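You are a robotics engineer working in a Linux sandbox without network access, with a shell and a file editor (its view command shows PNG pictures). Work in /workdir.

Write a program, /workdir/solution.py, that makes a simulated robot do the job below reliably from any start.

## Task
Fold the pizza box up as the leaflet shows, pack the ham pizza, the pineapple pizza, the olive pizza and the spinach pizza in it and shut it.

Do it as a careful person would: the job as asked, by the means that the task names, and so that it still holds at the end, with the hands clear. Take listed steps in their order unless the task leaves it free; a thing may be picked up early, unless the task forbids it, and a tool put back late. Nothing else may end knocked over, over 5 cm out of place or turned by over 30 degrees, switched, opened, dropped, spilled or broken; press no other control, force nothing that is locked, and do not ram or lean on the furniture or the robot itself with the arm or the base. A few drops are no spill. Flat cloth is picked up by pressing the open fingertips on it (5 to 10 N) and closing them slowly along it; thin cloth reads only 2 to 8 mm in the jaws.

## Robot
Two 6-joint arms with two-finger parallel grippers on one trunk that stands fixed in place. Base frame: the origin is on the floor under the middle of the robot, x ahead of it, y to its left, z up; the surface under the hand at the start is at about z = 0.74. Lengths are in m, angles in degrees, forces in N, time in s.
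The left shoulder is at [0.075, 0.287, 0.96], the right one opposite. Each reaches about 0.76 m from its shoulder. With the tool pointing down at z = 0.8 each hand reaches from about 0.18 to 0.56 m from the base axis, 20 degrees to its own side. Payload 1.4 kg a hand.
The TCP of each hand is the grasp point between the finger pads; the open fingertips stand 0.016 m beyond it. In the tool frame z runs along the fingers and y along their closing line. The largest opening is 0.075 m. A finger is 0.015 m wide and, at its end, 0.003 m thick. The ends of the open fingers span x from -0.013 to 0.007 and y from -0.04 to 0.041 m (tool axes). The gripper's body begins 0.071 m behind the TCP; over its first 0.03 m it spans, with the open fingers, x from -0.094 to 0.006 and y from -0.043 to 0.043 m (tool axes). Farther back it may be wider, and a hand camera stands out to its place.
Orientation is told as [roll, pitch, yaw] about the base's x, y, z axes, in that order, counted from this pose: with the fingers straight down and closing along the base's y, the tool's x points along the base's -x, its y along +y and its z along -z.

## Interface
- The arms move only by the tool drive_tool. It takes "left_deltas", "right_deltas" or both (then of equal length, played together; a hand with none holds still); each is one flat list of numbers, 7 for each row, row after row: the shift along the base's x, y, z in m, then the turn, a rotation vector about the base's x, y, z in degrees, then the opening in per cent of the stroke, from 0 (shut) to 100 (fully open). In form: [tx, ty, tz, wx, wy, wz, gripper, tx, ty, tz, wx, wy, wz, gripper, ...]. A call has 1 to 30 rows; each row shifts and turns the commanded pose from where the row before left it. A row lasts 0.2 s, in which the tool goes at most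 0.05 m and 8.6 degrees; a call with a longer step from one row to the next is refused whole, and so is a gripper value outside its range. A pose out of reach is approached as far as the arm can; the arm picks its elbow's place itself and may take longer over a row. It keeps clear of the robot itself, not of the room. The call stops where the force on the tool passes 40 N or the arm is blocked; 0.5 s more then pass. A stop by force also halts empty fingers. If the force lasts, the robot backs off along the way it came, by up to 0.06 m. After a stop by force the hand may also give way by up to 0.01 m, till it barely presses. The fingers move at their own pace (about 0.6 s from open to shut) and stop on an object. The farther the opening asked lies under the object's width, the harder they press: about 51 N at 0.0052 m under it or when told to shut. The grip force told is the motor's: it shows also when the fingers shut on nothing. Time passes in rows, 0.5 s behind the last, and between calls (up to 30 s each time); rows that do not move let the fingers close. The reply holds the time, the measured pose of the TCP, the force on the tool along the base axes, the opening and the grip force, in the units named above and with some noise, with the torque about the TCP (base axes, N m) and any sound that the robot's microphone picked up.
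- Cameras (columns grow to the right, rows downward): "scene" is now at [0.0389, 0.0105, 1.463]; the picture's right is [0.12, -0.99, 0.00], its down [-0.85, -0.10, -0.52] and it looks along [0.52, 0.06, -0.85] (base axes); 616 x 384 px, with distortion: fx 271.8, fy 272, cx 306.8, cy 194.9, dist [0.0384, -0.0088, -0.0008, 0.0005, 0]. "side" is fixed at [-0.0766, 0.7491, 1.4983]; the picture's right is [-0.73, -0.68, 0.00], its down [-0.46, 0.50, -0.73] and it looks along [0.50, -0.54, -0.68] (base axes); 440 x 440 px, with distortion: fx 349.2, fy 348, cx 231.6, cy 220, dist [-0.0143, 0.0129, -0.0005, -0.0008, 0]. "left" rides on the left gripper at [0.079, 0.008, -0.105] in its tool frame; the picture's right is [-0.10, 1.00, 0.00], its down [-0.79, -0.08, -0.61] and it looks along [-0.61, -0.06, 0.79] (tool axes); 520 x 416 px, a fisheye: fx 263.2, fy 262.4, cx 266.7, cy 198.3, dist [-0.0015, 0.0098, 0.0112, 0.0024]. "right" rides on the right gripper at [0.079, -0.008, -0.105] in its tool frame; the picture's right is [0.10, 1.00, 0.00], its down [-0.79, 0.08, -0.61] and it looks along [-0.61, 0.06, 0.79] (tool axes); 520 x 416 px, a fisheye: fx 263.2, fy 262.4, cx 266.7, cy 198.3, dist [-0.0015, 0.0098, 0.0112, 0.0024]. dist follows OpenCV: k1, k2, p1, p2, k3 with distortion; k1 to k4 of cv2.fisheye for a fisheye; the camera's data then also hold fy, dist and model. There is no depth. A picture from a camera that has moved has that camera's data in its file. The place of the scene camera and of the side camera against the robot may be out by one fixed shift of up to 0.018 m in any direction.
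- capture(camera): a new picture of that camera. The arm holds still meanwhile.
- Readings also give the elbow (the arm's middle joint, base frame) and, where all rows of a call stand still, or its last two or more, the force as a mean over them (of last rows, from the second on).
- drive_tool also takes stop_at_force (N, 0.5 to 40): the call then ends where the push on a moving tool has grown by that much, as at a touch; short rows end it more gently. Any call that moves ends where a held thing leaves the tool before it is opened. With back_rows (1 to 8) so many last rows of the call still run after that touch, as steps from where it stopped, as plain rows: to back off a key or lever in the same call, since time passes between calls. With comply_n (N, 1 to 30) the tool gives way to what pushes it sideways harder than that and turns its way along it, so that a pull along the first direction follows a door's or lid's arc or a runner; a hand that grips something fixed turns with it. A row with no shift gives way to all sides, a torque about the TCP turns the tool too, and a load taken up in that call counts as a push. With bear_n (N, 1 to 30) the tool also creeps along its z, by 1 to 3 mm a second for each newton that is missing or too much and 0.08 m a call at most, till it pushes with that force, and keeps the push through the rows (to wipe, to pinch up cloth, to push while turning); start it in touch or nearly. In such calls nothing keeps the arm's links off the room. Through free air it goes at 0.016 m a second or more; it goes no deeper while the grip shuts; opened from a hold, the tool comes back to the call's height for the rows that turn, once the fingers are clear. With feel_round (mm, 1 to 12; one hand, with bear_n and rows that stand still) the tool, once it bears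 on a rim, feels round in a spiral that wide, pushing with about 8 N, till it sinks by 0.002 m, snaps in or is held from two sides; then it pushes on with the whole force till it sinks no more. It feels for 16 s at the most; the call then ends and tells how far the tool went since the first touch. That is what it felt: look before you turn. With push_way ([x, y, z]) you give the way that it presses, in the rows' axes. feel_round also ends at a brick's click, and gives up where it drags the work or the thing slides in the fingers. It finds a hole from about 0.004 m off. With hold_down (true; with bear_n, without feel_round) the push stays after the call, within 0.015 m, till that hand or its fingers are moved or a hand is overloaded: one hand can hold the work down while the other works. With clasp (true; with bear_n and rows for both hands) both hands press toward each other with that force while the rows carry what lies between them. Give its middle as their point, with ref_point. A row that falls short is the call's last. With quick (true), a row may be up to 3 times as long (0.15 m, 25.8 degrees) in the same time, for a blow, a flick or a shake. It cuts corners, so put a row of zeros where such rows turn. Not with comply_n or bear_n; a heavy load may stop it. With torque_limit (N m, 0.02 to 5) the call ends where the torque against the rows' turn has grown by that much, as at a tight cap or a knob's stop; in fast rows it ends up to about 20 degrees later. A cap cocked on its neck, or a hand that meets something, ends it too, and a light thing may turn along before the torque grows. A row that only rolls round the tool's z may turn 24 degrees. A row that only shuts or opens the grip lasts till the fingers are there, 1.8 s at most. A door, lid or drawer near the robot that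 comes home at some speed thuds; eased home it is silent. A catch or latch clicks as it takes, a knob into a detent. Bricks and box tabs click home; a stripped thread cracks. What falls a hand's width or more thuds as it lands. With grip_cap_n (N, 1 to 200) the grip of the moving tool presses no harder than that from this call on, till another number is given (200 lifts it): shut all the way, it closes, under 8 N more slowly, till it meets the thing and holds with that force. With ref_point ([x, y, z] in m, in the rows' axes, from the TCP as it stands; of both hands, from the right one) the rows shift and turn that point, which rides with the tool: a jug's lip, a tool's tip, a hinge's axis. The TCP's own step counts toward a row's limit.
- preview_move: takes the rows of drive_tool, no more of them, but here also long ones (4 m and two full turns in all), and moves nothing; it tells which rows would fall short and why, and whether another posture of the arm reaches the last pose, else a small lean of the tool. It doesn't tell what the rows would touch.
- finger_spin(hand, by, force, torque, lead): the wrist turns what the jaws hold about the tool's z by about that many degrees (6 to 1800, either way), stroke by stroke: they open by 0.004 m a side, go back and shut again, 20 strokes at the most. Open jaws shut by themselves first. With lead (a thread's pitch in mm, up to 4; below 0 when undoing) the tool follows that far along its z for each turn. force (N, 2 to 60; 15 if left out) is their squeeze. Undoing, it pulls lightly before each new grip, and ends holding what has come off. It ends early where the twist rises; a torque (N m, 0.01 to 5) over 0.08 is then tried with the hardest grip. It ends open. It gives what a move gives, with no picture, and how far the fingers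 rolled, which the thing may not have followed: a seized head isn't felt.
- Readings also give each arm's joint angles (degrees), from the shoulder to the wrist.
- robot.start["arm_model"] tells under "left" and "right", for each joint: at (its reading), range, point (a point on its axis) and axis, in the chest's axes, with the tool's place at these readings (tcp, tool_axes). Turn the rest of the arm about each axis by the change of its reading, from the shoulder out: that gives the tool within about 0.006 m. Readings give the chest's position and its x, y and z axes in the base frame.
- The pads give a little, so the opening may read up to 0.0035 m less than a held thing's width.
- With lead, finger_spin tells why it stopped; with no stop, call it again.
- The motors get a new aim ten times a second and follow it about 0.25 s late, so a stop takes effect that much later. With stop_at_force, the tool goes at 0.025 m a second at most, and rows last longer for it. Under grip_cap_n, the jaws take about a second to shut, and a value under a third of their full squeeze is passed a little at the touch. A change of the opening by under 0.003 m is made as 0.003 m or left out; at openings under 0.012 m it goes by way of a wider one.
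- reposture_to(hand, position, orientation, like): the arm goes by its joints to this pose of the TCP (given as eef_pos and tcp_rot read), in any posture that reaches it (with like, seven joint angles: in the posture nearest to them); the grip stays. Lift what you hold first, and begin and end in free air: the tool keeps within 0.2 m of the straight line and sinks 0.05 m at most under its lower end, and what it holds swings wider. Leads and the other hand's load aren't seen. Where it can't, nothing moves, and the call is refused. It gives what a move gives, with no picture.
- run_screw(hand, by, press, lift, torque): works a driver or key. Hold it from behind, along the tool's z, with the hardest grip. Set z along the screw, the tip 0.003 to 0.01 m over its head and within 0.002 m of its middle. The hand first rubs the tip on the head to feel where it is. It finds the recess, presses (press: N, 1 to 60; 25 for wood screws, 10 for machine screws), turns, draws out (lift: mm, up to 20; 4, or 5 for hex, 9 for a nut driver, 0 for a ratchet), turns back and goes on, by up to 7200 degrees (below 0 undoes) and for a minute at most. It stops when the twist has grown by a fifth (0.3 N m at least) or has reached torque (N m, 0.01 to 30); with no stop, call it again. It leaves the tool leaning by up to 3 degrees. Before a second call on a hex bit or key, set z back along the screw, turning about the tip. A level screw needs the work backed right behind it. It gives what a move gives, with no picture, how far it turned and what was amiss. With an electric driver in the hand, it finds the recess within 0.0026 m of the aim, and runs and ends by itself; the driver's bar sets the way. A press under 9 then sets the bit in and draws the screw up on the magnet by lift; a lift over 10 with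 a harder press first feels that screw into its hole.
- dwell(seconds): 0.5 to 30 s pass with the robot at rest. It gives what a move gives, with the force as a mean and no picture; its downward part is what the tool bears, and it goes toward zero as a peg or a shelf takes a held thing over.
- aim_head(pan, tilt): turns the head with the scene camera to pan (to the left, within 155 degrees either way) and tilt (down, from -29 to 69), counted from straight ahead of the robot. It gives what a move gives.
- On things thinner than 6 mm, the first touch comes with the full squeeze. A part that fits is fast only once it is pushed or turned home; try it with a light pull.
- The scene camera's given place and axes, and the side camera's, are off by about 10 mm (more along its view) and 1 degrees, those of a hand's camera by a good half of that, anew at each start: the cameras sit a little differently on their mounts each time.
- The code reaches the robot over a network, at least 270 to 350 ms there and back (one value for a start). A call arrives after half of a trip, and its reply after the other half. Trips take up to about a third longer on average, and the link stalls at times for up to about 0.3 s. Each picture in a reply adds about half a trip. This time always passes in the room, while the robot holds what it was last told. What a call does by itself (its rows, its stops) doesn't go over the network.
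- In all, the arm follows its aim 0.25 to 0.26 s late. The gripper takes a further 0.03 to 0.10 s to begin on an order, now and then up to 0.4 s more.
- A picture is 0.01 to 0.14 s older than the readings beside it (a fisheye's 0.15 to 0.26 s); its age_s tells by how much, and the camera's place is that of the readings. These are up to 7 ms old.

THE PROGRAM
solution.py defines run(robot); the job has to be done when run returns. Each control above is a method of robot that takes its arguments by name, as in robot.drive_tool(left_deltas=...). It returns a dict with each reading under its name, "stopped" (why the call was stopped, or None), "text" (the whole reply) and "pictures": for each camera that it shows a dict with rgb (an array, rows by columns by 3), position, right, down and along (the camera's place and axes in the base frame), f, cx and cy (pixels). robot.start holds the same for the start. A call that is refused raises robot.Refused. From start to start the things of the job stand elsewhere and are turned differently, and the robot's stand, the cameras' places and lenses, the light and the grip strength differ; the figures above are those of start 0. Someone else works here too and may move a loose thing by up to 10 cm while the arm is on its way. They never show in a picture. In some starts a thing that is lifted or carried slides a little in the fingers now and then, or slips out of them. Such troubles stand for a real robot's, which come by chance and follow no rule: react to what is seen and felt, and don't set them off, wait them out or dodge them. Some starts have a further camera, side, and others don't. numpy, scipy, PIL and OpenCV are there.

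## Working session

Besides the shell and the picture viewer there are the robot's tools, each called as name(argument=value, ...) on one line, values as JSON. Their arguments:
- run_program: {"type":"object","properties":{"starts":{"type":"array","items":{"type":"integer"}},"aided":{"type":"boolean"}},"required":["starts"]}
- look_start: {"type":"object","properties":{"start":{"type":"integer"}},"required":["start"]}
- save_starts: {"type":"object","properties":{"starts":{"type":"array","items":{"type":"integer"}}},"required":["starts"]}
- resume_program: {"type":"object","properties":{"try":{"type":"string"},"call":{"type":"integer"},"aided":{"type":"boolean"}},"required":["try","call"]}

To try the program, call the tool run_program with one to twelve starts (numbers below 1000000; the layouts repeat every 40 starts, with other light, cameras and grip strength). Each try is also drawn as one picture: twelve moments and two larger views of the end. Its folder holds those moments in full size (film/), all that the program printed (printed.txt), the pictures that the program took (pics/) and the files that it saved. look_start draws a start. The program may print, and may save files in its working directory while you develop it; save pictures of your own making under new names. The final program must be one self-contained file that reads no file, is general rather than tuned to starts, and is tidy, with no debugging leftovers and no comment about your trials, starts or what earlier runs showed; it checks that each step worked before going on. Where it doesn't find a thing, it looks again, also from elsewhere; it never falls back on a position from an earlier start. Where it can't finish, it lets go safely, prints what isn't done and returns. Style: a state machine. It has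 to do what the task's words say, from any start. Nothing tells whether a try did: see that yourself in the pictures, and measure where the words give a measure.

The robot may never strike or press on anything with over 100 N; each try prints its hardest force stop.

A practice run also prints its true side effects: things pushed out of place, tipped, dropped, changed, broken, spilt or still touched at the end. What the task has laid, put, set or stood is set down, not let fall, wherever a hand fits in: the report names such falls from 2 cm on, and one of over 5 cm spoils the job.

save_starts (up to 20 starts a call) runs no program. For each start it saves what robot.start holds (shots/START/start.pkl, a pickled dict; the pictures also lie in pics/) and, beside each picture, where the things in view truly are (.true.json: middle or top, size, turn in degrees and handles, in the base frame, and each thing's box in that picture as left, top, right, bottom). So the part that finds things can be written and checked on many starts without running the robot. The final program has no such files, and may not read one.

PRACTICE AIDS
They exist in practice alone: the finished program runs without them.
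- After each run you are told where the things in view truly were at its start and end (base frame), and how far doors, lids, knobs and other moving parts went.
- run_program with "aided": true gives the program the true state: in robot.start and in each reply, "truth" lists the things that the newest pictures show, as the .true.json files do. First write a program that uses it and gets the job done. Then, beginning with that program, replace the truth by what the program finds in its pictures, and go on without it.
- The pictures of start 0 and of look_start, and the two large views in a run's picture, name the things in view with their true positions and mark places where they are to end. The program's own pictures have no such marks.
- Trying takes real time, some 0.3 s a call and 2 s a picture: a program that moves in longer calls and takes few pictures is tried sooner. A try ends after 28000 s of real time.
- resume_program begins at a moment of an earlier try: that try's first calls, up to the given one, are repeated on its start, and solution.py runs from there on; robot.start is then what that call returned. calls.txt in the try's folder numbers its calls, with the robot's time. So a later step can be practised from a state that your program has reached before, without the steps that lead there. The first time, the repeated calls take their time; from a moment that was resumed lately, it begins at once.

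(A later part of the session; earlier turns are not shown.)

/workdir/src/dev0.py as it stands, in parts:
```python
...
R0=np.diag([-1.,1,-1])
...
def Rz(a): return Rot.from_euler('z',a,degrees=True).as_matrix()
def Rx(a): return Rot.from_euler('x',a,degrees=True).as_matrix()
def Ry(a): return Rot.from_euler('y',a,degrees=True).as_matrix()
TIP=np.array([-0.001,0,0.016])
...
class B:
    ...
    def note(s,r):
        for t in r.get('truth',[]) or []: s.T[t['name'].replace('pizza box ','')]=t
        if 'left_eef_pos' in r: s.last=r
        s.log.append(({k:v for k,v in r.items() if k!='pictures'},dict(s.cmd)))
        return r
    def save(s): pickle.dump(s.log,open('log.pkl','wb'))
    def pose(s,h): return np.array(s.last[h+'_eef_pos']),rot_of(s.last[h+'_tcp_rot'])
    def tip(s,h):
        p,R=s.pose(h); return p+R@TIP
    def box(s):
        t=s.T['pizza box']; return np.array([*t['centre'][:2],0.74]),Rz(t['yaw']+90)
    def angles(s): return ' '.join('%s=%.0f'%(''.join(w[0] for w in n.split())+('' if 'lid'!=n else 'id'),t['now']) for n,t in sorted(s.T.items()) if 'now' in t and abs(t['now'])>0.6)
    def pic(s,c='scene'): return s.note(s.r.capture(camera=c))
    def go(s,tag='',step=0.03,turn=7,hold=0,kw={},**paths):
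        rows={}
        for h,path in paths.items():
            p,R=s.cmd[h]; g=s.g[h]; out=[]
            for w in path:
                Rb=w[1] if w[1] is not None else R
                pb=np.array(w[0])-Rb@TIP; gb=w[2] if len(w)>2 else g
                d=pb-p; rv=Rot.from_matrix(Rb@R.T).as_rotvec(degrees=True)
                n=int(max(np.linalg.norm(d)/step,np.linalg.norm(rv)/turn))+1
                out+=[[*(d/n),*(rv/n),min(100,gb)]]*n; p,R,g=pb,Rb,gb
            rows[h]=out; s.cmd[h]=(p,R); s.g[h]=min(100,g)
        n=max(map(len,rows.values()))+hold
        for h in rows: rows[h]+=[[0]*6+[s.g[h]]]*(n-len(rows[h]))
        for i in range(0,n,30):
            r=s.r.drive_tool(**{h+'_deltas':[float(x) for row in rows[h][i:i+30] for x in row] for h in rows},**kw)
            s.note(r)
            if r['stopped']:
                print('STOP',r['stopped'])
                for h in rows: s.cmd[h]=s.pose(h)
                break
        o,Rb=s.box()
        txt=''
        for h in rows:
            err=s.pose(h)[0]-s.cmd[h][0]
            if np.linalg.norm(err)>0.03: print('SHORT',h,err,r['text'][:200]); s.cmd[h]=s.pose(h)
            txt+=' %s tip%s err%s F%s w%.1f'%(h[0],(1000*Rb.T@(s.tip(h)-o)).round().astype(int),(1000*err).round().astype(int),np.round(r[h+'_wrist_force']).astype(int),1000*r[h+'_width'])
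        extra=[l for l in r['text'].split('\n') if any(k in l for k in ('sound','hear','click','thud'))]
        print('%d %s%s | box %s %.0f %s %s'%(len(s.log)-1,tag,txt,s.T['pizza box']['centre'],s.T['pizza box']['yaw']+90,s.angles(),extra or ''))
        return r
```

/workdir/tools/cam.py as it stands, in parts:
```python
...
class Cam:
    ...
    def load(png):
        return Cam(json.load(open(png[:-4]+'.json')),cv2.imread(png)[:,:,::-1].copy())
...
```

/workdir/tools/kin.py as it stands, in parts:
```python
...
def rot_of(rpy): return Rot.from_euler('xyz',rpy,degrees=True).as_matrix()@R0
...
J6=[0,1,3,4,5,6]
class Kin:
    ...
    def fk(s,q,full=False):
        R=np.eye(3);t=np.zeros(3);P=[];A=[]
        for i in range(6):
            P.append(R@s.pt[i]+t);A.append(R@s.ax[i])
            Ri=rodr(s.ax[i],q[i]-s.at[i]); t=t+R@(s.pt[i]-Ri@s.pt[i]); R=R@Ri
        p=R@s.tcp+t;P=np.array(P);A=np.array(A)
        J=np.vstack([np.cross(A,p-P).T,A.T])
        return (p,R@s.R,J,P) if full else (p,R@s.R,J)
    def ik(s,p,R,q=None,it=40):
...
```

run_program(starts=[0], aided=true)

```text
start 0: the program ran to its end; ended at 33 s after 22 calls; force stops 1, the hardest at 40 N; side effects: pizza box is still touched; picture: runs/007_start0/film.png
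truly, at the start (base frame, m): pizza box middle [0.373, 0.142, 0.741], turned -92.0 degrees; ham pizza middle [0.41, -0.065, 0.759], turned 70.0 degrees; pizza box inside top [0.374, 0.142, 0.743], turned -92.0 degrees; pineapple pizza middle [0.379, -0.15, 0.759], turned 140.0 degrees; olive pizza middle [0.494, -0.096, 0.759], turned -150.0 degrees; spinach pizza middle [0.463, -0.181, 0.759], turned -80.0 degrees; small beech board middle [0.437, -0.123, 0.745], turned 70.0 degrees; pizza box right front ear middle [0.254, 0.028, 0.741], turned to -0.0 degrees (shut 90.0, open 0.0); pizza box front wall middle [0.26, 0.146, 0.741], turned to -0.0 degrees (shut 90.0, open 0.0); pizza box wall top middle [0.232, 0.147, 0.741], turned to -0.0 degrees (shut 90.0, open 0.0); pizza box inner wall middle [0.205, 0.148, 0.741], turned to 0.0 degrees (shut 90.0, open 0.0); pizza box right side middle [0.369, 0.024, 0.741], turned to 0.0 degrees (shut 90.0, open 0.0); pizza box left front ear middle [0.262, 0.264, 0.741], turned to -0.0 degrees (shut 90.0, open 0.0); pizza box left side middle [0.376, 0.261, 0.741], turned to 0.0 degrees (shut 90.0, open 0.0); napkin middle [0.536, -0.398, 0.759], its own corners [[0.519, -0.476, 0.741], [0.457, -0.378, 0.741], [0.627, -0.301, 0.741], [0.66, -0.479, 0.741]], 32% lying open; pizza box right back ear middle [0.482, 0.021, 0.741], turned to 0.0 degrees (shut 90.0, open 0.0)
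truly, at the end (base frame, m): pizza box middle [0.373, 0.121, 0.741], turned -93.0 degrees; ham pizza middle [0.409, -0.083, 0.759], turned 74.0 degrees; pizza box inside top [0.375, 0.121, 0.743], turned -93.0 degrees; pineapple pizza middle [0.383, -0.168, 0.759], turned 143.0 degrees; olive pizza middle [0.495, -0.107, 0.759], turned -146.0 degrees; spinach pizza middle [0.47, -0.194, 0.759], turned -76.0 degrees; pizza box right side middle [0.368, 0.003, 0.742], turned to 0.4 degrees (shut 90.0, open 0.0); pizza box left side middle [0.379, 0.239, 0.741], turned to -0.0 degrees (shut 90.0, open 0.0); pizza box back wall middle [0.486, 0.116, 0.742], turned to 0.0 degrees (shut 90.0, open 0.0); pizza box front wall middle [0.26, 0.126, 0.742], turned to 0.2 degrees (shut 90.0, open 0.0); pizza box right back ear middle [0.48, -0.002, 0.742], turned to 0.7 degrees (shut 90.0, open 0.0); pizza box right front ear middle [0.253, 0.008, 0.742], turned to 0.2 degrees (shut 90.0, open 0.0); pizza box left front ear middle [0.264, 0.244, 0.742], turned to 0.3 degrees (shut 90.0, open 0.0); pizza box left back ear middle [0.491, 0.234, 0.742], turned to 1.3 degrees (shut 90.0, open 0.0); pizza box wall top middle [0.233, 0.127, 0.742], turned to 0.0 degrees (shut 90.0, open 0.0); pizza box inner wall middle [0.206, 0.128, 0.742], turned to -0.0 degrees (shut 90.0, open 0.0)
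truly, parts that move: pizza box right front ear turns from 90 (shut) to 0 (open) degrees: -0 at the start, -0 to 0.2 on the way, 0.2 at the end; pizza box front wall turns from 90 (shut) to 0 (open) degrees: -0 at the start, -0 to 0.2 on the way, 0.2 at the end; pizza box wall top turns from 90 (shut) to 0 (open) degrees: -0 at the start, -0 to -0 on the way, 0 at the end; pizza box inner wall turns from 90 (shut) to 0 (open) degrees: 0 at the start, 0 to 0 on the way, -0 at the end; pizza box right side turns from 90 (shut) to 0 (open) degrees: 0 at the start, 0 to 0.4 on the way, 0.4 at the end; pizza box left front ear turns from 90 (shut) to 0 (open) degrees: -0 at the start, -0 to 0.3 on the way, 0.3 at the end; pizza box left side turns from 90 (shut) to 0 (open) degrees: 0 at the start, 0 to 0.1 on the way, -0 at the end; pizza box right back ear turns from 90 (shut) to 0 (open) degrees: 0 at the start, 0 to 0.7 on the way, 0.7 at the end
1 app l tip[  1 203  95] err[ 1  2 -4] F[-4 -4 -1] w0.0 r tip[ -2 -61 102] err[ -2 -10   2] F[-8 -6  0] w0.0 | box [0.373, 0.142, 0.741] -2  
3 low l tip[ -3 160  27] err[-3  5  7] F[0 2 1] w0.0 r tip[  1 -59  30] err[ 1  1 10] F[1 2 2] w0.0 | box [0.373, 0.142, 0.741] -2  
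4 press l tip[  1 160   3] err[1 5 7] F[-2  1  3] w0.0 r tip[  4 -55   4] err[ 4  4 24] F[-1 -2  7] w0.0 | box [0.373, 0.142, 0.741] -2  
6 slide l tip[  2 157   2] err[ 2 17  6] F[ 4 10  5] w0.0 | box [0.373, 0.142, 0.741] -2  
7 slide l tip[  4 148   2] err[ 4 19  7] F[1 6 0] w0.0 | box [0.373, 0.143, 0.741] -2  
8 slide l tip[  6 140   2] err[ 6 21  7] F[ 4 10  4] w0.0 | box [0.373, 0.143, 0.741] -2  
SHORT left [0.0067 0.0292 0.0066] clock: 14.4
left_eef_pos: [0.3829, 0.2925, 0.7539]
left_tcp_rot: [-41.9, -1.4, -0.6]
left_wrist_force: [3.9, 15.1, 6.8]
left_moment: [-0.05, 0.0, -0.15]
left_width: 0.0
left_grasp_force: 38.3
left_joi
9 slide l tip[  6 139   2] err[ 7 29  7] F[ 4 15  7] w0.0 | box [0.373, 0.143, 0.741] -2  
SHORT left [0.0069 0.0333 0.0062] clock: 17.1
left_eef_pos: [0.3828, 0.2866, 0.7535]
left_tcp_rot: [-38.1, -0.9, -1.3]
left_wrist_force: [0.2, 26.8, 17.0]
left_moment: [0.0, 0.06, -0.24]
left_width: 0.0
left_grasp_force: 38.0
left_joi
10 slide l tip[  6 136   1] err[ 7 33  6] F[ 0 27 17] w0.0 | box [0.373, 0.141, 0.741] -2  
STOP stopped in row 6 (left hand): the force on the tool passed its limit at 40 N (the readings are from after the stop); the commanded pose is now the measured one
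12 lift l tip[ 10 141   2] err[0 0 0] F[1 1 1] w0.0 | box [0.374, 0.124, 0.741] -3 lbe=1 rbe=1 
13 lift l tip[ 10 140   3] err[14 20 -6] F[6 9 2] w0.0 | box [0.374, 0.124, 0.741] -3 lbe=1 rbe=1 
14 lift l tip[  9 140   3] err[ 13  20 -12] F[7 8 0] w0.0 | box [0.374, 0.123, 0.741] -3 lbe=1 rbe=1 
15 lift l tip[  4 139   5] err[  7  17 -18] F[ 5  8 -3] w0.0 | box [0.373, 0.121, 0.742] -3 lbe=1 rbe=1 
16 lift l tip[ -5 118  19] err[ -2   2 -11] F[ 5  2 -3] w0.0 | box [0.373, 0.121, 0.741] -3 lbe=1 rbe=1 
17 lift l tip[ -8 107  26] err[-5  2 -9] F[ 5  4 -4] w0.0 | box [0.373, 0.121, 0.741] -3 lbe=1 rbe=1 
18 lift l tip[-7 93 26] err[-4  2 -9] F[ 6  3 -4] w0.0 | box [0.373, 0.121, 0.741] -3 lbe=1 rbe=1 
21 off l tip[ -3 183  43] err[ 0 -7  3] F[-6 -4  3] w0.0 | box [0.373, 0.121, 0.741] -3 lbe=1 rbe=1
```

```bash
cd /workdir; python3 - <<'E'
s=open('src/dev0.py').read()
s=s.replace("if np.linalg.norm(err)>0.03: print('SHORT',h,err,r['text'][:200]); s.cmd[h]=s.pose(h)","if 'commanded pose is now' in r['text']: s.cmd[h]=s.pose(h)")
s=s.replace("pb=np.array(w[0])-Rb@TIP","pb=np.array(w[0])-Rb@s.tp[h]").replace("return p+R@TIP","return p+R@s.tp[h]").replace("s.T={};","s.T={}; s.tp={'left':TIP,'right':TIP};")
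s=s.replace("extra=[l for l in r['text'].split('\\n') if any(k in l for k in ('sound','hear','click','thud'))]","extra=[l for l in r['text'].split('\\n') if not l.startswith(('clock','left_','right_','chest','head','left joints','right joints','stopped'))]")
open('src/dev0.py','w').write(s)
E
cat > exp.py <<'E'
def run(robot):
    b=B(robot); o,Rb=b.box()
    P=lambda u,v,z: o+Rb@np.array([u,v,z])/1000
    RR=Rb@Rx(20)@R0
    RL=Rb@Rx(-20)@R0
    b.tp['left']=TIP+[0,0.0375,0]
    b.go('app',left=[(P(0,200,100),RL,100)],right=[(P(0,-50,100),RR,0)])
    b.pic('scene')
    b.go('low',left=[(P(0,150,20),RL)],right=[(P(0,-60,20),RR,0)])
    b.go('press',step=0.005,left=[(P(0,150,-4),RL)],right=[(P(0,-60,-25),RR,0)])
    b.pic('left')
    for v in (135,125,115,110):
        b.go('slide',step=0.005,left=[(P(0,v,-4),RL)])
    b.pic('left')
    for v,z in ((110,3),(110,10),(110,16),(110,24),(105,30),(95,35),(80,35)):
        b.go('lift',step=0.005,left=[(P(0,v,z),RL)])
    b.pic('left');b.pic('scene')
    b.go('off',left=[(P(0,120,80),RL)])
    b.pic('scene')
    b.save()
E
cat src/dev0.py exp.py > solution.py
```

```text
(no output)
```

run_program(starts=[0], aided=true)

```text
start 0: the program ran to its end; ended at 28 s after 21 calls; force stops 0; side effects: pizza box is still touched; picture: runs/008_start0/film.png
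truly, at the start (base frame, m): pizza box middle [0.373, 0.142, 0.741], turned -92.0 degrees; ham pizza middle [0.41, -0.065, 0.759], turned 70.0 degrees; pizza box inside top [0.374, 0.142, 0.743], turned -92.0 degrees; pineapple pizza middle [0.379, -0.15, 0.759], turned 140.0 degrees; olive pizza middle [0.494, -0.096, 0.759], turned -150.0 degrees; spinach pizza middle [0.463, -0.181, 0.759], turned -80.0 degrees; small beech board middle [0.437, -0.123, 0.745], turned 70.0 degrees; pizza box right front ear middle [0.254, 0.028, 0.741], turned to -0.0 degrees (shut 90.0, open 0.0); pizza box front wall middle [0.26, 0.146, 0.741], turned to -0.0 degrees (shut 90.0, open 0.0); pizza box wall top middle [0.232, 0.147, 0.741], turned to -0.0 degrees (shut 90.0, open 0.0); pizza box inner wall middle [0.205, 0.148, 0.741], turned to 0.0 degrees (shut 90.0, open 0.0); pizza box right side middle [0.369, 0.024, 0.741], turned to 0.0 degrees (shut 90.0, open 0.0); pizza box left front ear middle [0.262, 0.264, 0.741], turned to -0.0 degrees (shut 90.0, open 0.0); pizza box left side middle [0.376, 0.261, 0.741], turned to 0.0 degrees (shut 90.0, open 0.0); napkin middle [0.536, -0.398, 0.759], its own corners [[0.519, -0.476, 0.741], [0.457, -0.378, 0.741], [0.627, -0.301, 0.741], [0.66, -0.479, 0.741]], 32% lying open; pizza box right back ear middle [0.482, 0.021, 0.741], turned to 0.0 degrees (shut 90.0, open 0.0)
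truly, at the end (base frame, m): pizza box middle [0.372, 0.141, 0.741], turned -91.0 degrees; ham pizza middle [0.41, -0.065, 0.759], turned 70.0 degrees; pizza box inside top [0.374, 0.141, 0.743], turned -91.0 degrees; pineapple pizza middle [0.379, -0.15, 0.759], turned 140.0 degrees; olive pizza middle [0.494, -0.096, 0.759], turned -150.0 degrees; spinach pizza middle [0.463, -0.181, 0.759], turned -80.0 degrees; pizza box right side middle [0.37, 0.023, 0.742], turned to 1.1 degrees (shut 90.0, open 0.0); pizza box left side middle [0.375, 0.259, 0.742], turned to 0.4 degrees (shut 90.0, open 0.0); pizza box right back ear middle [0.482, 0.021, 0.742], turned to 0.1 degrees (shut 90.0, open 0.0); pizza box back wall middle [0.486, 0.139, 0.741], turned to 0.0 degrees (shut 90.0, open 0.0); pizza box right front ear middle [0.255, 0.026, 0.742], turned to 0.0 degrees (shut 90.0, open 0.0); pizza box front wall middle [0.259, 0.144, 0.742], turned to 0.0 degrees (shut 90.0, open 0.0); pizza box left front ear middle [0.26, 0.262, 0.742], turned to -0.0 degrees (shut 90.0, open 0.0); pizza box left back ear middle [0.488, 0.257, 0.742], turned to 0.1 degrees (shut 90.0, open 0.0); pizza box wall top middle [0.232, 0.144, 0.742], turned to -0.0 degrees (shut 90.0, open 0.0); pizza box inner wall middle [0.205, 0.145, 0.742], turned to -0.0 degrees (shut 90.0, open 0.0)
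truly, parts that move: pizza box right front ear turns from 90 (shut) to 0 (open) degrees: -0 at the start, -0 to -0 on the way, 0 at the end; pizza box front wall turns from 90 (shut) to 0 (open) degrees: -0 at the start, -0 to 0.1 on the way, 0 at the end; pizza box wall top turns from 90 (shut) to 0 (open) degrees: -0 at the start, -0 to -0 on the way, -0 at the end; pizza box inner wall turns from 90 (shut) to 0 (open) degrees: 0 at the start, 0 to 0 on the way, -0 at the end; pizza box right side turns from 90 (shut) to 0 (open) degrees: 0 at the start, 0 to 2.4 on the way, 1.1 at the end; pizza box left front ear turns from 90 (shut) to 0 (open) degrees: -0 at the start, -0 to -0 on the way, -0 at the end; pizza box left side turns from 90 (shut) to 0 (open) degrees: 0 at the start, 0 to 13.1 on the way, 0.4 at the end; pizza box right back ear turns from 90 (shut) to 0 (open) degrees: 0 at the start, 0 to 0.1 on the way, 0.1 at the end
1 app l tip[ -6 200 101] err[-6 -1  1] F[-6 -3 -1] w74.9 r tip[ -3 -63 101] err[ -3 -12   2] F[-8 -6  0] w0.0 | box [0.373, 0.142, 0.741] -2  
3 low l tip[ -1 155  27] err[-1  5  6] F[1 1 1] w74.9 r tip[  2 -59  30] err[ 1  1 10] F[1 2 2] w0.0 | box [0.373, 0.142, 0.741] -2  
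4 press l tip[  6 155   2] err[6 4 5] F[1 1 2] w74.9 r tip[  2 -56   3] err[ 2  4 28] F[-3 -4  9] w0.0 | box [0.373, 0.142, 0.741] -2  
6 slide l tip[  5 145   0] err[ 4 10  4] F[3 4 4] w74.9 | box [0.373, 0.143, 0.741] -2  
7 slide l tip[  5 144   0] err[ 5 18  3] F[4 7 5] w74.9 | box [0.373, 0.143, 0.741] -2  
8 slide l tip[  5 143   0] err[ 5 26  2] F[5 8 5] w74.9 | box [0.373, 0.143, 0.741] -2  
9 slide l tip[  5 139   0] err[ 5 28  1] F[5 7 5] w74.9 | box [0.373, 0.143, 0.741] -2  
11 lift l tip[  4 138   0] err[ 5 26 -5] F[5 7 1] w74.9 | box [0.373, 0.143, 0.741] -2  
12 lift l tip[  4 138   1] err[  5  26 -12] F[ 6  6 -4] w74.9 | box [0.373, 0.143, 0.741] -2  
13 lift l tip[  4 137   4] err[  4  26 -15] F[ 4  8 -4] w74.9 | box [0.373, 0.143, 0.741] -2 ls=4 
14 lift l tip[  3 137  10] err[  4  26 -17] F[ 4  7 -4] w74.9 | box [0.373, 0.143, 0.743] -2 ls=7 rs=1 
15 lift l tip[  3 136  14] err[  4  30 -19] F[ 3  8 -6] w74.9 | box [0.373, 0.143, 0.744] -2 ls=8 rs=2 
16 lift l tip[  3 136  20] err[  4  38 -19] F[ 4 10 -5] w74.9 | box [0.373, 0.143, 0.745] -2 bw=1 ls=11 rs=2 
17 lift l tip[  5 135  20] err[  3  49 -20] F[ 4 13 -5] w74.9 | box [0.372, 0.141, 0.745] -1 bw=1 ls=13 rs=2 
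20 off l tip[  1 122  68] err[ -1   0 -12] F[ 0 -1 -3] w74.9 | box [0.372, 0.141, 0.741] -1 rs=1
```

```bash
cd /workdir; cat > tools/ident.py <<'E'
import sys,pickle; sys.path.insert(0,'tools')
from kin import *
np.set_printoptions(precision=2,suppress=True,linewidth=200)
for h in ('left','right'):
    X=[];Y=[]
    for run in sys.argv[1:]:
        L=pickle.load(open(run+'/log.pkl','rb')); K=Kin(L[0][0]['arm_model'][h])
        for r,cmd in L[1:]:
            if h+'_joint angles' not in r: continue
            q=np.radians(r[h+'_joint angles'])[J6]; p,R,J=K.fk(q)
            pm=np.array(r[h+'_eef_pos']); Rm=rot_of(r[h+'_tcp_rot'])
            qm,_=K.ik(pm,Rm,q)
            qc,e=K.ik(cmd[h][0],cmd[h][1],q)
            tau=-J.T@np.r_[r[h+'_wrist_force'],r[h+'_moment']]
            X.append(qc-qm);Y.append(tau)
    X=np.array(X);Y=np.array(Y)
    for x,y in list(zip(X,Y))[:12]: print(h,np.degrees(x),y)
    for j in range(6):
        A=np.c_[X[:,j],np.ones(len(X))]; c=np.linalg.lstsq(A,Y[:,j],rcond=None)[0]; print(h,j,c,np.std(A@c-Y[:,j]).round(3),np.std(Y[:,j]).round(3))
E
python3 tools/ident.py runs/008_start0 runs/006_start0
```

```text
left [-0.32  0.68 -0.87 -0.3  -1.01 -0.95] [-0.88 -0.89 -2.29 -1.51  0.14 -0.22]
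left [ 0.33  0.72  0.67 -1.97 -0.77  1.38] [ 0.39  0.47  0.44  0.04 -0.24  0.08]
left [ 0.26  0.72  0.81 -0.54 -0.7   0.57] [ 0.3   0.62  0.45 -0.01 -0.15  0.06]
left [ 1.07  0.44  0.85 -0.97 -1.08  1.32] [ 1.31  1.92  1.89  0.49 -0.62  0.22]
left [ 1.59  0.36  1.13 -1.49 -2.99  1.85] [ 2.24  2.28  2.22  0.6  -1.08  0.34]
left [ 1.93  0.42  1.18 -1.79 -4.99  2.43] [ 2.52  2.43  2.74  0.95 -1.28  0.38]
left [ 2.02  0.43  1.17 -1.86 -5.39  2.44] [ 2.46  2.26  2.43  0.76 -1.33  0.38]
left [ 1.81 -0.54  0.85 -0.49 -5.29  2.12] [ 2.23  1.21  2.    1.02 -1.25  0.4 ]
left [ 1.75 -1.5   0.6   0.63 -5.39  2.06] [ 2.24  0.14  2.    1.6  -1.25  0.38]
left [ 1.71 -1.86  0.39  1.21 -5.39  2.02] [ 2.6  -0.44  0.95  1.07 -1.45  0.45]
left [ 1.7  -1.95 -0.    1.8  -5.39  2.01] [ 2.24 -0.32  1.21  1.27 -1.25  0.45]
left [ 2.06 -2.12 -0.25  2.04 -5.88  2.82] [ 2.68 -1.09  0.41  1.02 -1.47  0.51]
left 0 [75.93  0.13] 0.341 1.39
left 1 [43.17  1.08] 1.196 1.505
left 2 [86.98  0.24] 0.676 1.538
left 3 [1.2  0.67] 0.831 0.831
left 4 [12.88 -0.17] 0.224 0.579
left 5 [8.46 0.08] 0.091 0.22
right [ 0.41  1.74 -2.25 -0.71 -1.07  1.33] [-1.15 -1.26 -2.88 -2.26  0.19  0.3 ]
right [-0.28  1.12  0.59 -1.31 -0.98 -0.15] [-0.16  0.99  0.94  0.35  0.1  -0.17]
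right [ 0.08  3.11  0.85 -3.21  0.83 -0.24] [ 0.3   3.24  0.56 -0.89  0.53 -0.09]
right [ 0.12  3.1   0.76 -3.04  1.04 -0.26] [ 0.16  3.13  0.7  -0.72  0.51 -0.06]
right [ 0.12  3.1   0.76 -3.04  1.04 -0.26] [-0.21  4.03  1.19 -0.65  0.78 -0.12]
right [ 0.14  3.13  0.66 -2.91  1.09 -0.28] [ 0.46  3.52  0.87 -0.73  0.49 -0.05]
right [ 0.14  3.13  0.67 -2.91  1.12 -0.26] [ 0.25  3.42  0.75 -0.79  0.55 -0.06]
right [ 0.19  3.11  0.67 -2.89  1.26 -0.26] [ 0.48  3.74  1.1  -0.59  0.49 -0.09]
right [ 0.18  3.12  0.64 -2.87  1.26 -0.26] [ 0.62  3.82  1.13 -0.6   0.45 -0.05]
right [ 0.2   3.06  0.75 -2.99  1.34 -0.26] [ 0.31  3.24  0.72 -0.74  0.49 -0.04]
right [ 0.33  3.08  0.65 -2.86  1.71 -0.23] [ 0.4   3.91  1.16 -0.52  0.57 -0.06]
right [ 0.39  3.09  0.67 -2.89  1.86 -0.2 ] [ 1.23  4.37  1.22 -0.64  0.34  0.08]
right 0 [41.49  0.12] 0.488 0.506
right 1 [80.56 -0.57] 0.89 1.426
right 2 [65.38 -0.11] 0.426 0.954
right 3 [-1.29 -0.52] 0.557 0.557
right 4 [9.63 0.2 ] 0.133 0.213
right 5 [ 7.83 -0.04] 0.07 0.096
```

```bash
cd /workdir
cat > exp.py <<'E'
def run(robot):
    b=B(robot); o,Rb=b.box()
    P=lambda u,v,z: o+Rb@np.array([u,v,z])/1000
    RR=Rb@Rx(35)@R0
    RL=Rb@Rx(-28)@R0
    b.tp['left']=TIP+[0,0.0375*.3,0]
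    b.go('app',left=[(P(0,200,100),RL,30)],right=[(P(0,40,100),RR,0)])
    b.pic('scene')
    b.go('low',left=[(P(0,150,20),RL)],right=[(P(0,40,20),RR,0)])
    b.go('press',step=0.005,left=[(P(0,150,-4),RL)],right=[(P(0,55,-35),RR,0)])
    b.go('slide',step=0.005,left=[(P(0,112,-4),RL)])
    for v,z in ((112,15),(112,30),(112,45),(105,58),(95,65),(85,65),(75,60),(65,55)):
        b.go('lift',step=0.005,left=[(P(0,v,z),RL)])
    b.pic('left');b.pic('scene')
    b.go('off',left=[(P(0,130,70),RL)])
    b.go('off',left=[(P(0,170,40),RL,0)])
    b.note(robot.dwell(seconds=5));print(b.angles())
    b.tp['left']=TIP
    for v in (100,80,60,45,30):
        b.go('push',step=0.01,left=[(P(0,v,32),RL,0)])
        b.go('off',step=0.01,left=[(P(0,140,32),RL,0)])
    b.pic('scene')
    b.save()
E
cat src/dev0.py exp.py > solution.py
```

```text
(no output)
```

run_program(starts=[0], aided=true)

```text
start 0: the program ran to its end; ended at 60 s after 29 calls; force stops 0; side effects: pizza box is still touched; picture: runs/009_start0/film.png
truly, at the start (base frame, m): pizza box middle [0.373, 0.142, 0.741], turned -92.0 degrees; ham pizza middle [0.41, -0.065, 0.759], turned 70.0 degrees; pizza box inside top [0.374, 0.142, 0.743], turned -92.0 degrees; pineapple pizza middle [0.379, -0.15, 0.759], turned 140.0 degrees; olive pizza middle [0.494, -0.096, 0.759], turned -150.0 degrees; spinach pizza middle [0.463, -0.181, 0.759], turned -80.0 degrees; small beech board middle [0.437, -0.123, 0.745], turned 70.0 degrees; pizza box right front ear middle [0.254, 0.028, 0.741], turned to -0.0 degrees (shut 90.0, open 0.0); pizza box front wall middle [0.26, 0.146, 0.741], turned to -0.0 degrees (shut 90.0, open 0.0); pizza box wall top middle [0.232, 0.147, 0.741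], turned to -0.0 degrees (shut 90.0, open 0.0); pizza box inner wall middle [0.205, 0.148, 0.741], turned to 0.0 degrees (shut 90.0, open 0.0); pizza box right side middle [0.369, 0.024, 0.741], turned to 0.0 degrees (shut 90.0, open 0.0); pizza box left front ear middle [0.262, 0.264, 0.741], turned to -0.0 degrees (shut 90.0, open 0.0); pizza box left side middle [0.376, 0.261, 0.741], turned to 0.0 degrees (shut 90.0, open 0.0); napkin middle [0.536, -0.398, 0.759], its own corners [[0.519, -0.476, 0.741], [0.457, -0.378, 0.741], [0.627, -0.301, 0.741], [0.66, -0.479, 0.741]], 32% lying open; pizza box right back ear middle [0.482, 0.021, 0.741], turned to 0.0 degrees (shut 90.0, open 0.0)
truly, at the end (base frame, m): pizza box middle [0.377, 0.164, 0.741], turned -93.0 degrees; ham pizza middle [0.41, -0.065, 0.759], turned 70.0 degrees; pizza box inside top [0.379, 0.163, 0.743], turned -93.0 degrees; pineapple pizza middle [0.379, -0.15, 0.759], turned 140.0 degrees; olive pizza middle [0.494, -0.096, 0.759], turned -150.0 degrees; spinach pizza middle [0.463, -0.181, 0.759], turned -80.0 degrees; pizza box left side middle [0.383, 0.282, 0.742], turned to 0.0 degrees (shut 90.0, open 0.0); pizza box back wall middle [0.49, 0.158, 0.741], turned to 0.0 degrees (shut 90.0, open 0.0); pizza box left front ear middle [0.269, 0.287, 0.742], turned to 0.0 degrees (shut 90.0, open 0.0); pizza box front wall middle [0.264, 0.169, 0.741], turned to 0.0 degrees (shut 90.0, open 0.0); pizza box left back ear middle [0.496, 0.275, 0.742], turned to 0.1 degrees (shut 90.0, open 0.0); pizza box wall top middle [0.237, 0.171, 0.742], turned to -0.0 degrees (shut 90.0, open 0.0); pizza box right side middle [0.371, 0.046, 0.741], turned to 0.0 degrees (shut 90.0, open 0.0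); pizza box inner wall middle [0.21, 0.172, 0.742], turned to -0.0 degrees (shut 90.0, open 0.0); pizza box right back ear middle [0.484, 0.04, 0.742], turned to 0.0 degrees (shut 90.0, open 0.0); pizza box right front ear middle [0.256, 0.052, 0.742], turned to -0.0 degrees (shut 90.0, open 0.0)
truly, parts that move: pizza box right front ear turns from 90 (shut) to 0 (open) degrees: -0 at the start, -0 to -0 on the way, -0 at the end; pizza box front wall turns from 90 (shut) to 0 (open) degrees: -0 at the start, -0 to -0 on the way, 0 at the end; pizza box wall top turns from 90 (shut) to 0 (open) degrees: -0 at the start, -0 to -0 on the way, -0 at the end; pizza box inner wall turns from 90 (shut) to 0 (open) degrees: 0 at the start, 0 to 0 on the way, -0 at the end; pizza box right side turns from 90 (shut) to 0 (open) degrees: 0 at the start, 0 to 0 on the way, 0 at the end; pizza box left front ear turns from 90 (shut) to 0 (open) degrees: -0 at the start, -0 to -0 on the way, 0 at the end; pizza box left side turns from 90 (shut) to 0 (open) degrees: 0 at the start, 0 to 9.2 on the way, 0 at the end; pizza box right back ear turns from 90 (shut) to 0 (open) degrees: 0 at the start, 0 to 0 on the way, 0 at the end
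1 app l tip[ -2 201  99] err[-2  1 -1] F[-6 -4 -1] w22.7 r tip[ -1  28 102] err[ -1 -12   2] F[-8 -7  0] w0.0 | box [0.373, 0.142, 0.741] -2  
3 low l tip[ -1 156  26] err[-1  6  6] F[1 2 1] w22.7 r tip[ 4 38 30] err[ 4 -2 10] F[2 1 2] w0.0 | box [0.373, 0.142, 0.741] -2  
4 press l tip[  0 140   1] err[5 6 5] F[1 2 3] w22.7 r tip[ 4 45  4] err[ 8  5 38] F[ -9 -14  11] w0.0 | box [0.376, 0.158, 0.741] -3  
5 slide l tip[  1 137   1] err[ 7 39  4] F[ 4 12  8] w23.4 | box [0.376, 0.158, 0.741] -3  
6 lift l tip[  0 137   2] err[  6  38 -13] F[ 7 13 -2] w23.4 | box [0.376, 0.158, 0.741] -3  
7 lift l tip[  0 136  10] err[  5  37 -21] F[ 4 11 -4] w23.4 | box [0.376, 0.158, 0.741] -3 ls=9 
8 lift l tip[-10  98  35] err[ -5   4 -10] F[ 1  1 -3] w22.7 | box [0.377, 0.159, 0.741] -3  
9 lift l tip[-12  92  47] err[ -6   5 -11] F[-1  1 -4] w22.7 | box [0.377, 0.16, 0.741] -3  
10 lift l tip[-10  83  54] err[ -5   6 -11] F[ 1  2 -4] w22.7 | box [0.377, 0.16, 0.741] -3  
11 lift l tip[-10  72  57] err[-5  5 -8] F[ 3  1 -2] w22.7 | box [0.377, 0.16, 0.741] -3  
12 lift l tip[-6 63 56] err[-1  6 -4] F[ 5  2 -1] w22.7 | box [0.377, 0.16, 0.741] -3  
13 lift l tip[-3 52 54] err[ 2  6 -1] F[ 4  2 -1] w22.7 | box [0.377, 0.161, 0.741] -3  
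16 off l tip[ -8 111  64] err[-3  0 -6] F[-2 -1 -1] w22.7 | box [0.377, 0.161, 0.741] -3  
17 off l tip[-14 148  43] err[-7 -2  3] F[-6 -2  0] w0.0 | box [0.377, 0.161, 0.741] -3  

19 push l tip[-7 86 31] err[-1  6 -1] F[4 1 0] w0.0 | box [0.377, 0.162, 0.741] -3  
20 off l tip[ -5 119  34] err[ 0 -1  2] F[-7 -2  2] w0.0 | box [0.377, 0.162, 0.741] -3  
21 push l tip[-6 65 27] err[-1  5 -5] F[ 5  1 -2] w0.0 | box [0.377, 0.162, 0.741] -3  
22 off l tip[ -4 119  34] err[1 0 2] F[-6 -2  2] w0.0 | box [0.377, 0.163, 0.741] -3  
23 push l tip[-8 44 26] err[-3  5 -6] F[ 7  1 -3] w0.0 | box [0.377, 0.163, 0.741] -3  
24 off l tip[ -5 118  34] err[ 0 -1  2] F[-6 -3  2] w0.0 | box [0.377, 0.163, 0.741] -3  
25 push l tip[-7 34 25] err[-3 10 -7] F[ 5  3 -1] w0.0 | box [0.377, 0.163, 0.741] -3  
26 off l tip[ -5 119  34] err[0 0 2] F[-6 -3  2] w0.0 | box [0.377, 0.163, 0.741] -3  
27 push l tip[-7 32 26] err[-2 23 -5] F[6 8 1] w0.0 | box [0.377, 0.163, 0.741] -3  
28 off l tip[ -5 118  33] err[0 0 2] F[-6 -2  2] w0.0 | box [0.377, 0.164, 0.741] -3
```

```bash
cd /workdir; python3 -c "import mujoco; print(mujoco.__version__)"; which gcc g++ cc clang; python3 -c "import numba" 2>&1 | tail -1
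```

```text
3.10.0
ModuleNotFoundError: No module named 'numba'which: no gcc in (/usr/local/sbin:/usr/local/bin:/usr/sbin:/usr/bin:/sbin:/bin)
which: no g++ in (/usr/local/sbin:/usr/local/bin:/usr/sbin:/usr/bin:/sbin:/bin)
which: no cc in (/usr/local/sbin:/usr/local/bin:/usr/sbin:/usr/bin:/sbin:/bin)
which: no clang in (/usr/local/sbin:/usr/local/bin:/usr/sbin:/usr/bin:/sbin:/bin)
```

```bash
cd /workdir; for m in torch sklearn jax skimage OpenGL; do python3 -c "import $m" 2>/dev/null && echo has $m; done; cat > exp.py <<'E'
def run(robot):
    b=B(robot); rng=np.random.default_rng(1)
    b.go('away',left=[([0.25,0.45,0.98],R0,100)],right=[([0.25,-0.42,0.98],R0,100)],step=0.045)
    b.pic('scene')
    cur={}
    for i in range(32):
        for h,sg in (('left',1),('right',-1)):
            if i%4==0:
                cur[h]=(np.array([rng.uniform(.3,.44),sg*rng.uniform(.13,.26),rng.uniform(.81,.87)]),Rz(rng.uniform(-30,30))@Rx(-sg*rng.uniform(-10,35))@Ry(rng.uniform(-20,10))@R0)
            else:
                p,R=cur[h]; cur[h]=(p+rng.normal(size=3)*[0.015,0.015,0.008]*(0.4 if i%4==3 else 1),R)
        b.go('m',left=[cur['left']],right=[cur['right']],step=0.03 if i%4==0 else 0.01)
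        if i%2==0: b.note(robot.dwell(seconds=0.5))
        if i%8==2: b.pic('left');b.pic('right')
    b.save()
E
cat src/dev0.py exp.py | sed 's/^        print(.%d %s%s/        if 0:print(\x27%d %s%s/' > solution.py; grep -n "if 0" solution.py | cut -c1-60
```

```text
has OpenGL
56:        if 0:print('%d %s%s | box %s %.0f %s %s'%(len(s.l
```

run_program(starts=[1,2,3], aided=true)

```text
start 1: the program ran to its end; ended at 78 s after 58 calls; force stops 0; side effects: none; picture: runs/010_start1/film.png
truly, at the start (base frame, m): pizza box middle [0.412, 0.193, 0.741], turned -102.0 degrees; ham pizza middle [0.419, -0.061, 0.759], turned 96.0 degrees; pizza box inside top [0.414, 0.193, 0.743], turned -102.0 degrees; pineapple pizza middle [0.429, -0.151, 0.759], turned 166.0 degrees; olive pizza middle [0.509, -0.051, 0.759], turned -124.0 degrees; spinach pizza middle [0.519, -0.141, 0.759], turned -54.0 degrees; small beech board middle [0.469, -0.101, 0.745], turned 96.0 degrees; pizza box front wall middle [0.301, 0.217, 0.741], turned to -0.0 degrees (shut 90.0, open 0.0); pizza box wall top middle [0.274, 0.223, 0.741], turned to -0.0 degrees (shut 90.0, open 0.0); pizza box right front ear middle [0.275, 0.102, 0.741], turned to -0.0 degrees (shut 90.0, open 0.0); pizza box inner wall middle [0.248, 0.229, 0.741], turned to 0.0 degrees (shut 90.0, open 0.0); pizza box right side middle [0.387, 0.078, 0.741], turned to 0.0 degrees (shut 90.0, open 0.0); pizza box left front ear middle [0.325, 0.333, 0.741], turned to -0.0 degrees (shut 90.0, open 0.0); pizza box right back ear middle [0.497, 0.054, 0.741], turned to 0.0 degrees (shut 90.0, open 0.0); pizza box left side middle [0.437, 0.309, 0.741], turned to 0.0 degrees (shut 90.0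, open 0.0); pizza box back wall middle [0.523, 0.17, 0.741], turned to -0.0 degrees (shut 90.0, open 0.0)
truly, at the end (base frame, m): pizza box middle [0.412, 0.193, 0.741], turned -102.0 degrees; ham pizza middle [0.419, -0.061, 0.759], turned 96.0 degrees; pizza box inside top [0.414, 0.193, 0.743], turned -102.0 degrees; pineapple pizza middle [0.429, -0.151, 0.759], turned 166.0 degrees; olive pizza middle [0.509, -0.051, 0.759], turned -124.0 degrees; spinach pizza middle [0.519, -0.141, 0.759], turned -54.0 degrees; pizza box back wall middle [0.523, 0.17, 0.741], turned to -0.0 degrees (shut 90.0, open 0.0); pizza box right side middle [0.387, 0.078, 0.741], turned to 0.0 degrees (shut 90.0, open 0.0); pizza box left side middle [0.437, 0.309, 0.741], turned to 0.0 degrees (shut 90.0, open 0.0); pizza box front wall middle [0.301, 0.217, 0.741], turned to -0.0 degrees (shut 90.0, open 0.0); pizza box right back ear middle [0.497, 0.054, 0.741], turned to 0.0 degrees (shut 90.0, open 0.0); pizza box wall top middle [0.274, 0.223, 0.741], turned to -0.0 degrees (shut 90.0, open 0.0); pizza box left back ear middle [0.547, 0.285, 0.741], turned to 0.0 degrees (shut 90.0, open 0.0); pizza box right front ear middle [0.275, 0.102, 0.741], turned to -0.0 degrees (shut 90.0, open 0.0); pizza box left front ear middle [0.325, 0.333, 0.741], turned to -0.0 degrees (shut 90.0, open 0.0); pizza box inner wall middle [0.248, 0.229, 0.741], turned to 0.0 degrees (shut 90.0, open 0.0)
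truly, parts that move: pizza box front wall turns from 90 (shut) to 0 (open) degrees: -0 at the start, -0 to -0 on the way, -0 at the end; pizza box wall top turns from 90 (shut) to 0 (open) degrees: -0 at the start, -0 to -0 on the way, -0 at the end; pizza box right front ear turns from 90 (shut) to 0 (open) degrees: -0 at the start, -0 to -0 on the way, -0 at the end; pizza box inner wall turns from 90 (shut) to 0 (open) degrees: 0 at the start, 0 to 0 on the way, 0 at the end; pizza box right side turns from 90 (shut) to 0 (open) degrees: 0 at the start, 0 to 0 on the way, 0 at the end; pizza box left front ear turns from 90 (shut) to 0 (open) degrees: -0 at the start, -0 to -0 on the way, -0 at the end; pizza box right back ear turns from 90 (shut) to 0 (open) degrees: 0 at the start, 0 to 0 on the way, 0 at the end; pizza box left side turns from 90 (shut) to 0 (open) degrees: 0 at the start, 0 to 0 on the way, 0 at the end

start 2: the program ran to its end; ended at 77 s after 58 calls; force stops 0; side effects: none; picture: runs/010_start2/film.png
truly, at the start (base frame, m): pizza box middle [0.351, 0.068, 0.741], turned -86.0 degrees; ham pizza middle [0.399, -0.24, 0.759], turned -173.0 degrees; pizza box inside top [0.353, 0.068, 0.743], turned -86.0 degrees; pineapple pizza middle [0.489, -0.229, 0.759], turned -103.0 degrees; olive pizza middle [0.389, -0.15, 0.759], turned -33.0 degrees; spinach pizza middle [0.478, -0.139, 0.759], turned 37.0 degrees; small beech board middle [0.439, -0.189, 0.745], turned -173.0 degrees; pizza box front wall middle [0.238, 0.061, 0.741], turned to -0.0 degrees (shut 90.0, open 0.0); pizza box wall top middle [0.211, 0.059, 0.741], turned to -0.0 degrees (shut 90.0, open 0.0); pizza box inner wall middle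 [0.184, 0.057, 0.741], turned to 0.0 degrees (shut 90.0, open 0.0); pizza box left front ear middle [0.229, 0.178, 0.741], turned to -0.0 degrees (shut 90.0, open 0.0); pizza box right side middle [0.359, -0.05, 0.741], turned to 0.0 degrees (shut 90.0, open 0.0); pizza box left side middle [0.344, 0.186, 0.741], turned to 0.0 degrees (shut 90.0, open 0.0); pizza box right front ear middle [0.244, -0.057, 0.741], turned to -0.0 degrees (shut 90.0, open 0.0); pizza box right back ear middle [0.472, -0.043, 0.741], turned to 0.0 degrees (shut 90.0, open 0.0); pizza box back wall middle [0.465, 0.075, 0.741], turned to -0.0 degrees (shut 90.0, open 0.0)
truly, at the end (base frame, m): pizza box middle [0.351, 0.068, 0.741], turned -86.0 degrees; ham pizza middle [0.399, -0.24, 0.759], turned -173.0 degrees; pizza box inside top [0.353, 0.068, 0.743], turned -86.0 degrees; pineapple pizza middle [0.489, -0.229, 0.759], turned -103.0 degrees; olive pizza middle [0.389, -0.15, 0.759], turned -33.0 degrees; spinach pizza middle [0.478, -0.139, 0.759], turned 37.0 degrees; pizza box left back ear middle [0.456, 0.193, 0.741], turned to 0.0 degrees (shut 90.0, open 0.0); pizza box left side middle [0.344, 0.186, 0.741], turned to 0.0 degrees (shut 90.0, open 0.0); pizza box back wall middle [0.465, 0.075, 0.741], turned to -0.0 degrees (shut 90.0, open 0.0); small beech board middle [0.439, -0.189, 0.745], turned -173.0 degrees; pizza box left lid wing middle [0.569, 0.19, 0.741], turned to 0.0 degrees (shut 90.0, open 0.0); pizza box lid middle [0.572, 0.082, 0.741], turned to 0.0 degrees (shut 90.0, open 0.0); pizza box right front ear middle [0.244, -0.057, 0.741], turned to -0.0 degrees (shut 90.0, open 0.0); pizza box right side middle [0.359, -0.05, 0.741], turned to 0.0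 degrees (shut 90.0, open 0.0); pizza box left front ear middle [0.229, 0.178, 0.741], turned to -0.0 degrees (shut 90.0, open 0.0); pizza box front wall middle [0.238, 0.061, 0.741], turned to -0.0 degrees (shut 90.0, open 0.0)
truly, parts that move: pizza box front wall turns from 90 (shut) to 0 (open) degrees: -0 at the start, -0 to -0 on the way, -0 at the end; pizza box wall top turns from 90 (shut) to 0 (open) degrees: -0 at the start, -0 to -0 on the way, -0 at the end; pizza box inner wall turns from 90 (shut) to 0 (open) degrees: 0 at the start, 0 to 0 on the way, 0 at the end; pizza box left front ear turns from 90 (shut) to 0 (open) degrees: -0 at the start, -0 to -0 on the way, -0 at the end; pizza box right side turns from 90 (shut) to 0 (open) degrees: 0 at the start, 0 to 0 on the way, 0 at the end; pizza box left side turns from 90 (shut) to 0 (open) degrees: 0 at the start, 0 to 0 on the way, 0 at the end; pizza box right front ear turns from 90 (shut) to 0 (open) degrees: -0 at the start, -0 to -0 on the way, -0 at the end; pizza box right back ear turns from 90 (shut) to 0 (open) degrees: 0 at the start, 0 to 0 on the way, 0 at the end

start 3: the program ran to its end; ended at 74 s after 58 calls; force stops 0; side effects: none; picture: runs/010_start3/film.png
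truly, at the start (base frame, m): pizza box middle [0.411, 0.162, 0.741], turned -98.0 degrees; ham pizza middle [0.484, -0.11, 0.759], turned 92.0 degrees; pizza box inside top [0.412, 0.162, 0.743], turned -98.0 degrees; pineapple pizza middle [0.488, -0.2, 0.759], turned 162.0 degrees; olive pizza middle [0.574, -0.106, 0.759], turned -128.0 degrees; spinach pizza middle [0.578, -0.196, 0.759], turned -58.0 degrees; pizza box front wall middle [0.298, 0.179, 0.741], turned to -0.0 degrees (shut 90.0, open 0.0); pizza box wall top middle [0.271, 0.182, 0.741], turned to -0.0 degrees (shut 90.0, open 0.0); pizza box right front ear middle [0.28, 0.062, 0.741], turned to -0.0 degrees (shut 90.0, open 0.0); pizza box inner wall middle [0.245, 0.186, 0.741], turned to -0.0 degrees (shut 90.0, open 0.0); pizza box right side middle [0.394, 0.045, 0.741], turned to 0.0 degrees (shut 90.0, open 0.0); pizza box left front ear middle [0.313, 0.296, 0.741], turned to -0.0 degrees (shut 90.0, open 0.0); pizza box left side middle [0.427, 0.279, 0.741], turned to 0.0 degrees (shut 90.0, open 0.0); pizza box back wall middle [0.523, 0.146, 0.741], turned to -0.0 degrees (shut 90.0, open 0.0); pizza box right back ear middle [0.505, 0.03, 0.741], turned to 0.0 degrees (shut 90.0, open 0.0); pizza box left back ear middle [0.539, 0.263, 0.741], turned to 0.0 degrees (shut 90.0, open 0.0)
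truly, at the end (base frame, m): pizza box middle [0.411, 0.162, 0.741], turned -98.0 degrees; ham pizza middle [0.484, -0.11, 0.759], turned 92.0 degrees; pizza box inside top [0.412, 0.162, 0.743], turned -98.0 degrees; pineapple pizza middle [0.488, -0.2, 0.759], turned 162.0 degrees; olive pizza middle [0.574, -0.106, 0.759], turned -128.0 degrees; spinach pizza middle [0.578, -0.196, 0.759], turned -58.0 degrees; pizza box left side middle [0.427, 0.279, 0.741], turned to 0.0 degrees (shut 90.0, open 0.0); pizza box back wall middle [0.523, 0.146, 0.741], turned to -0.0 degrees (shut 90.0, open 0.0); pizza box front wall middle [0.298, 0.179, 0.741], turned to -0.0 degrees (shut 90.0, open 0.0); pizza box left back ear middle [0.539, 0.263, 0.741], turned to 0.0 degrees (shut 90.0, open 0.0); pizza box right side middle [0.394, 0.045, 0.741], turned to 0.0 degrees (shut 90.0, open 0.0); pizza box wall top middle [0.271, 0.182, 0.741], turned to -0.0 degrees (shut 90.0, open 0.0); pizza box left front ear middle [0.313, 0.296, 0.741], turned to -0.0 degrees (shut 90.0, open 0.0); pizza box right back ear middle [0.505, 0.03, 0.741], turned to 0.0 degrees (shut 90.0, open 0.0); pizza box inner wall middle [0.245, 0.186, 0.741], turned to -0.0 degrees (shut 90.0, open 0.0); pizza box right front ear middle [0.28, 0.062, 0.741], turned to -0.0 degrees (shut 90.0, open 0.0)
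truly, parts that move: pizza box front wall turns from 90 (shut) to 0 (open) degrees: -0 at the start, -0 to -0 on the way, -0 at the end; pizza box wall top turns from 90 (shut) to 0 (open) degrees: -0 at the start, -0 to -0 on the way, -0 at the end; pizza box right front ear turns from 90 (shut) to 0 (open) degrees: -0 at the start, -0 to -0 on the way, -0 at the end; pizza box inner wall turns from 90 (shut) to 0 (open) degrees: -0 at the start, -0 to -0 on the way, -0 at the end; pizza box right side turns from 90 (shut) to 0 (open) degrees: 0 at the start, 0 to 0 on the way, 0 at the end; pizza box left front ear turns from 90 (shut) to 0 (open) degrees: -0 at the start, -0 to -0 on the way, -0 at the end; pizza box left side turns from 90 (shut) to 0 (open) degrees: 0 at the start, 0 to 0 on the way, 0 at the end; pizza box back wall turns from 90 (shut) to 0 (open) degrees: -0 at the start, -0 to -0 on the way, -0 at the end
```

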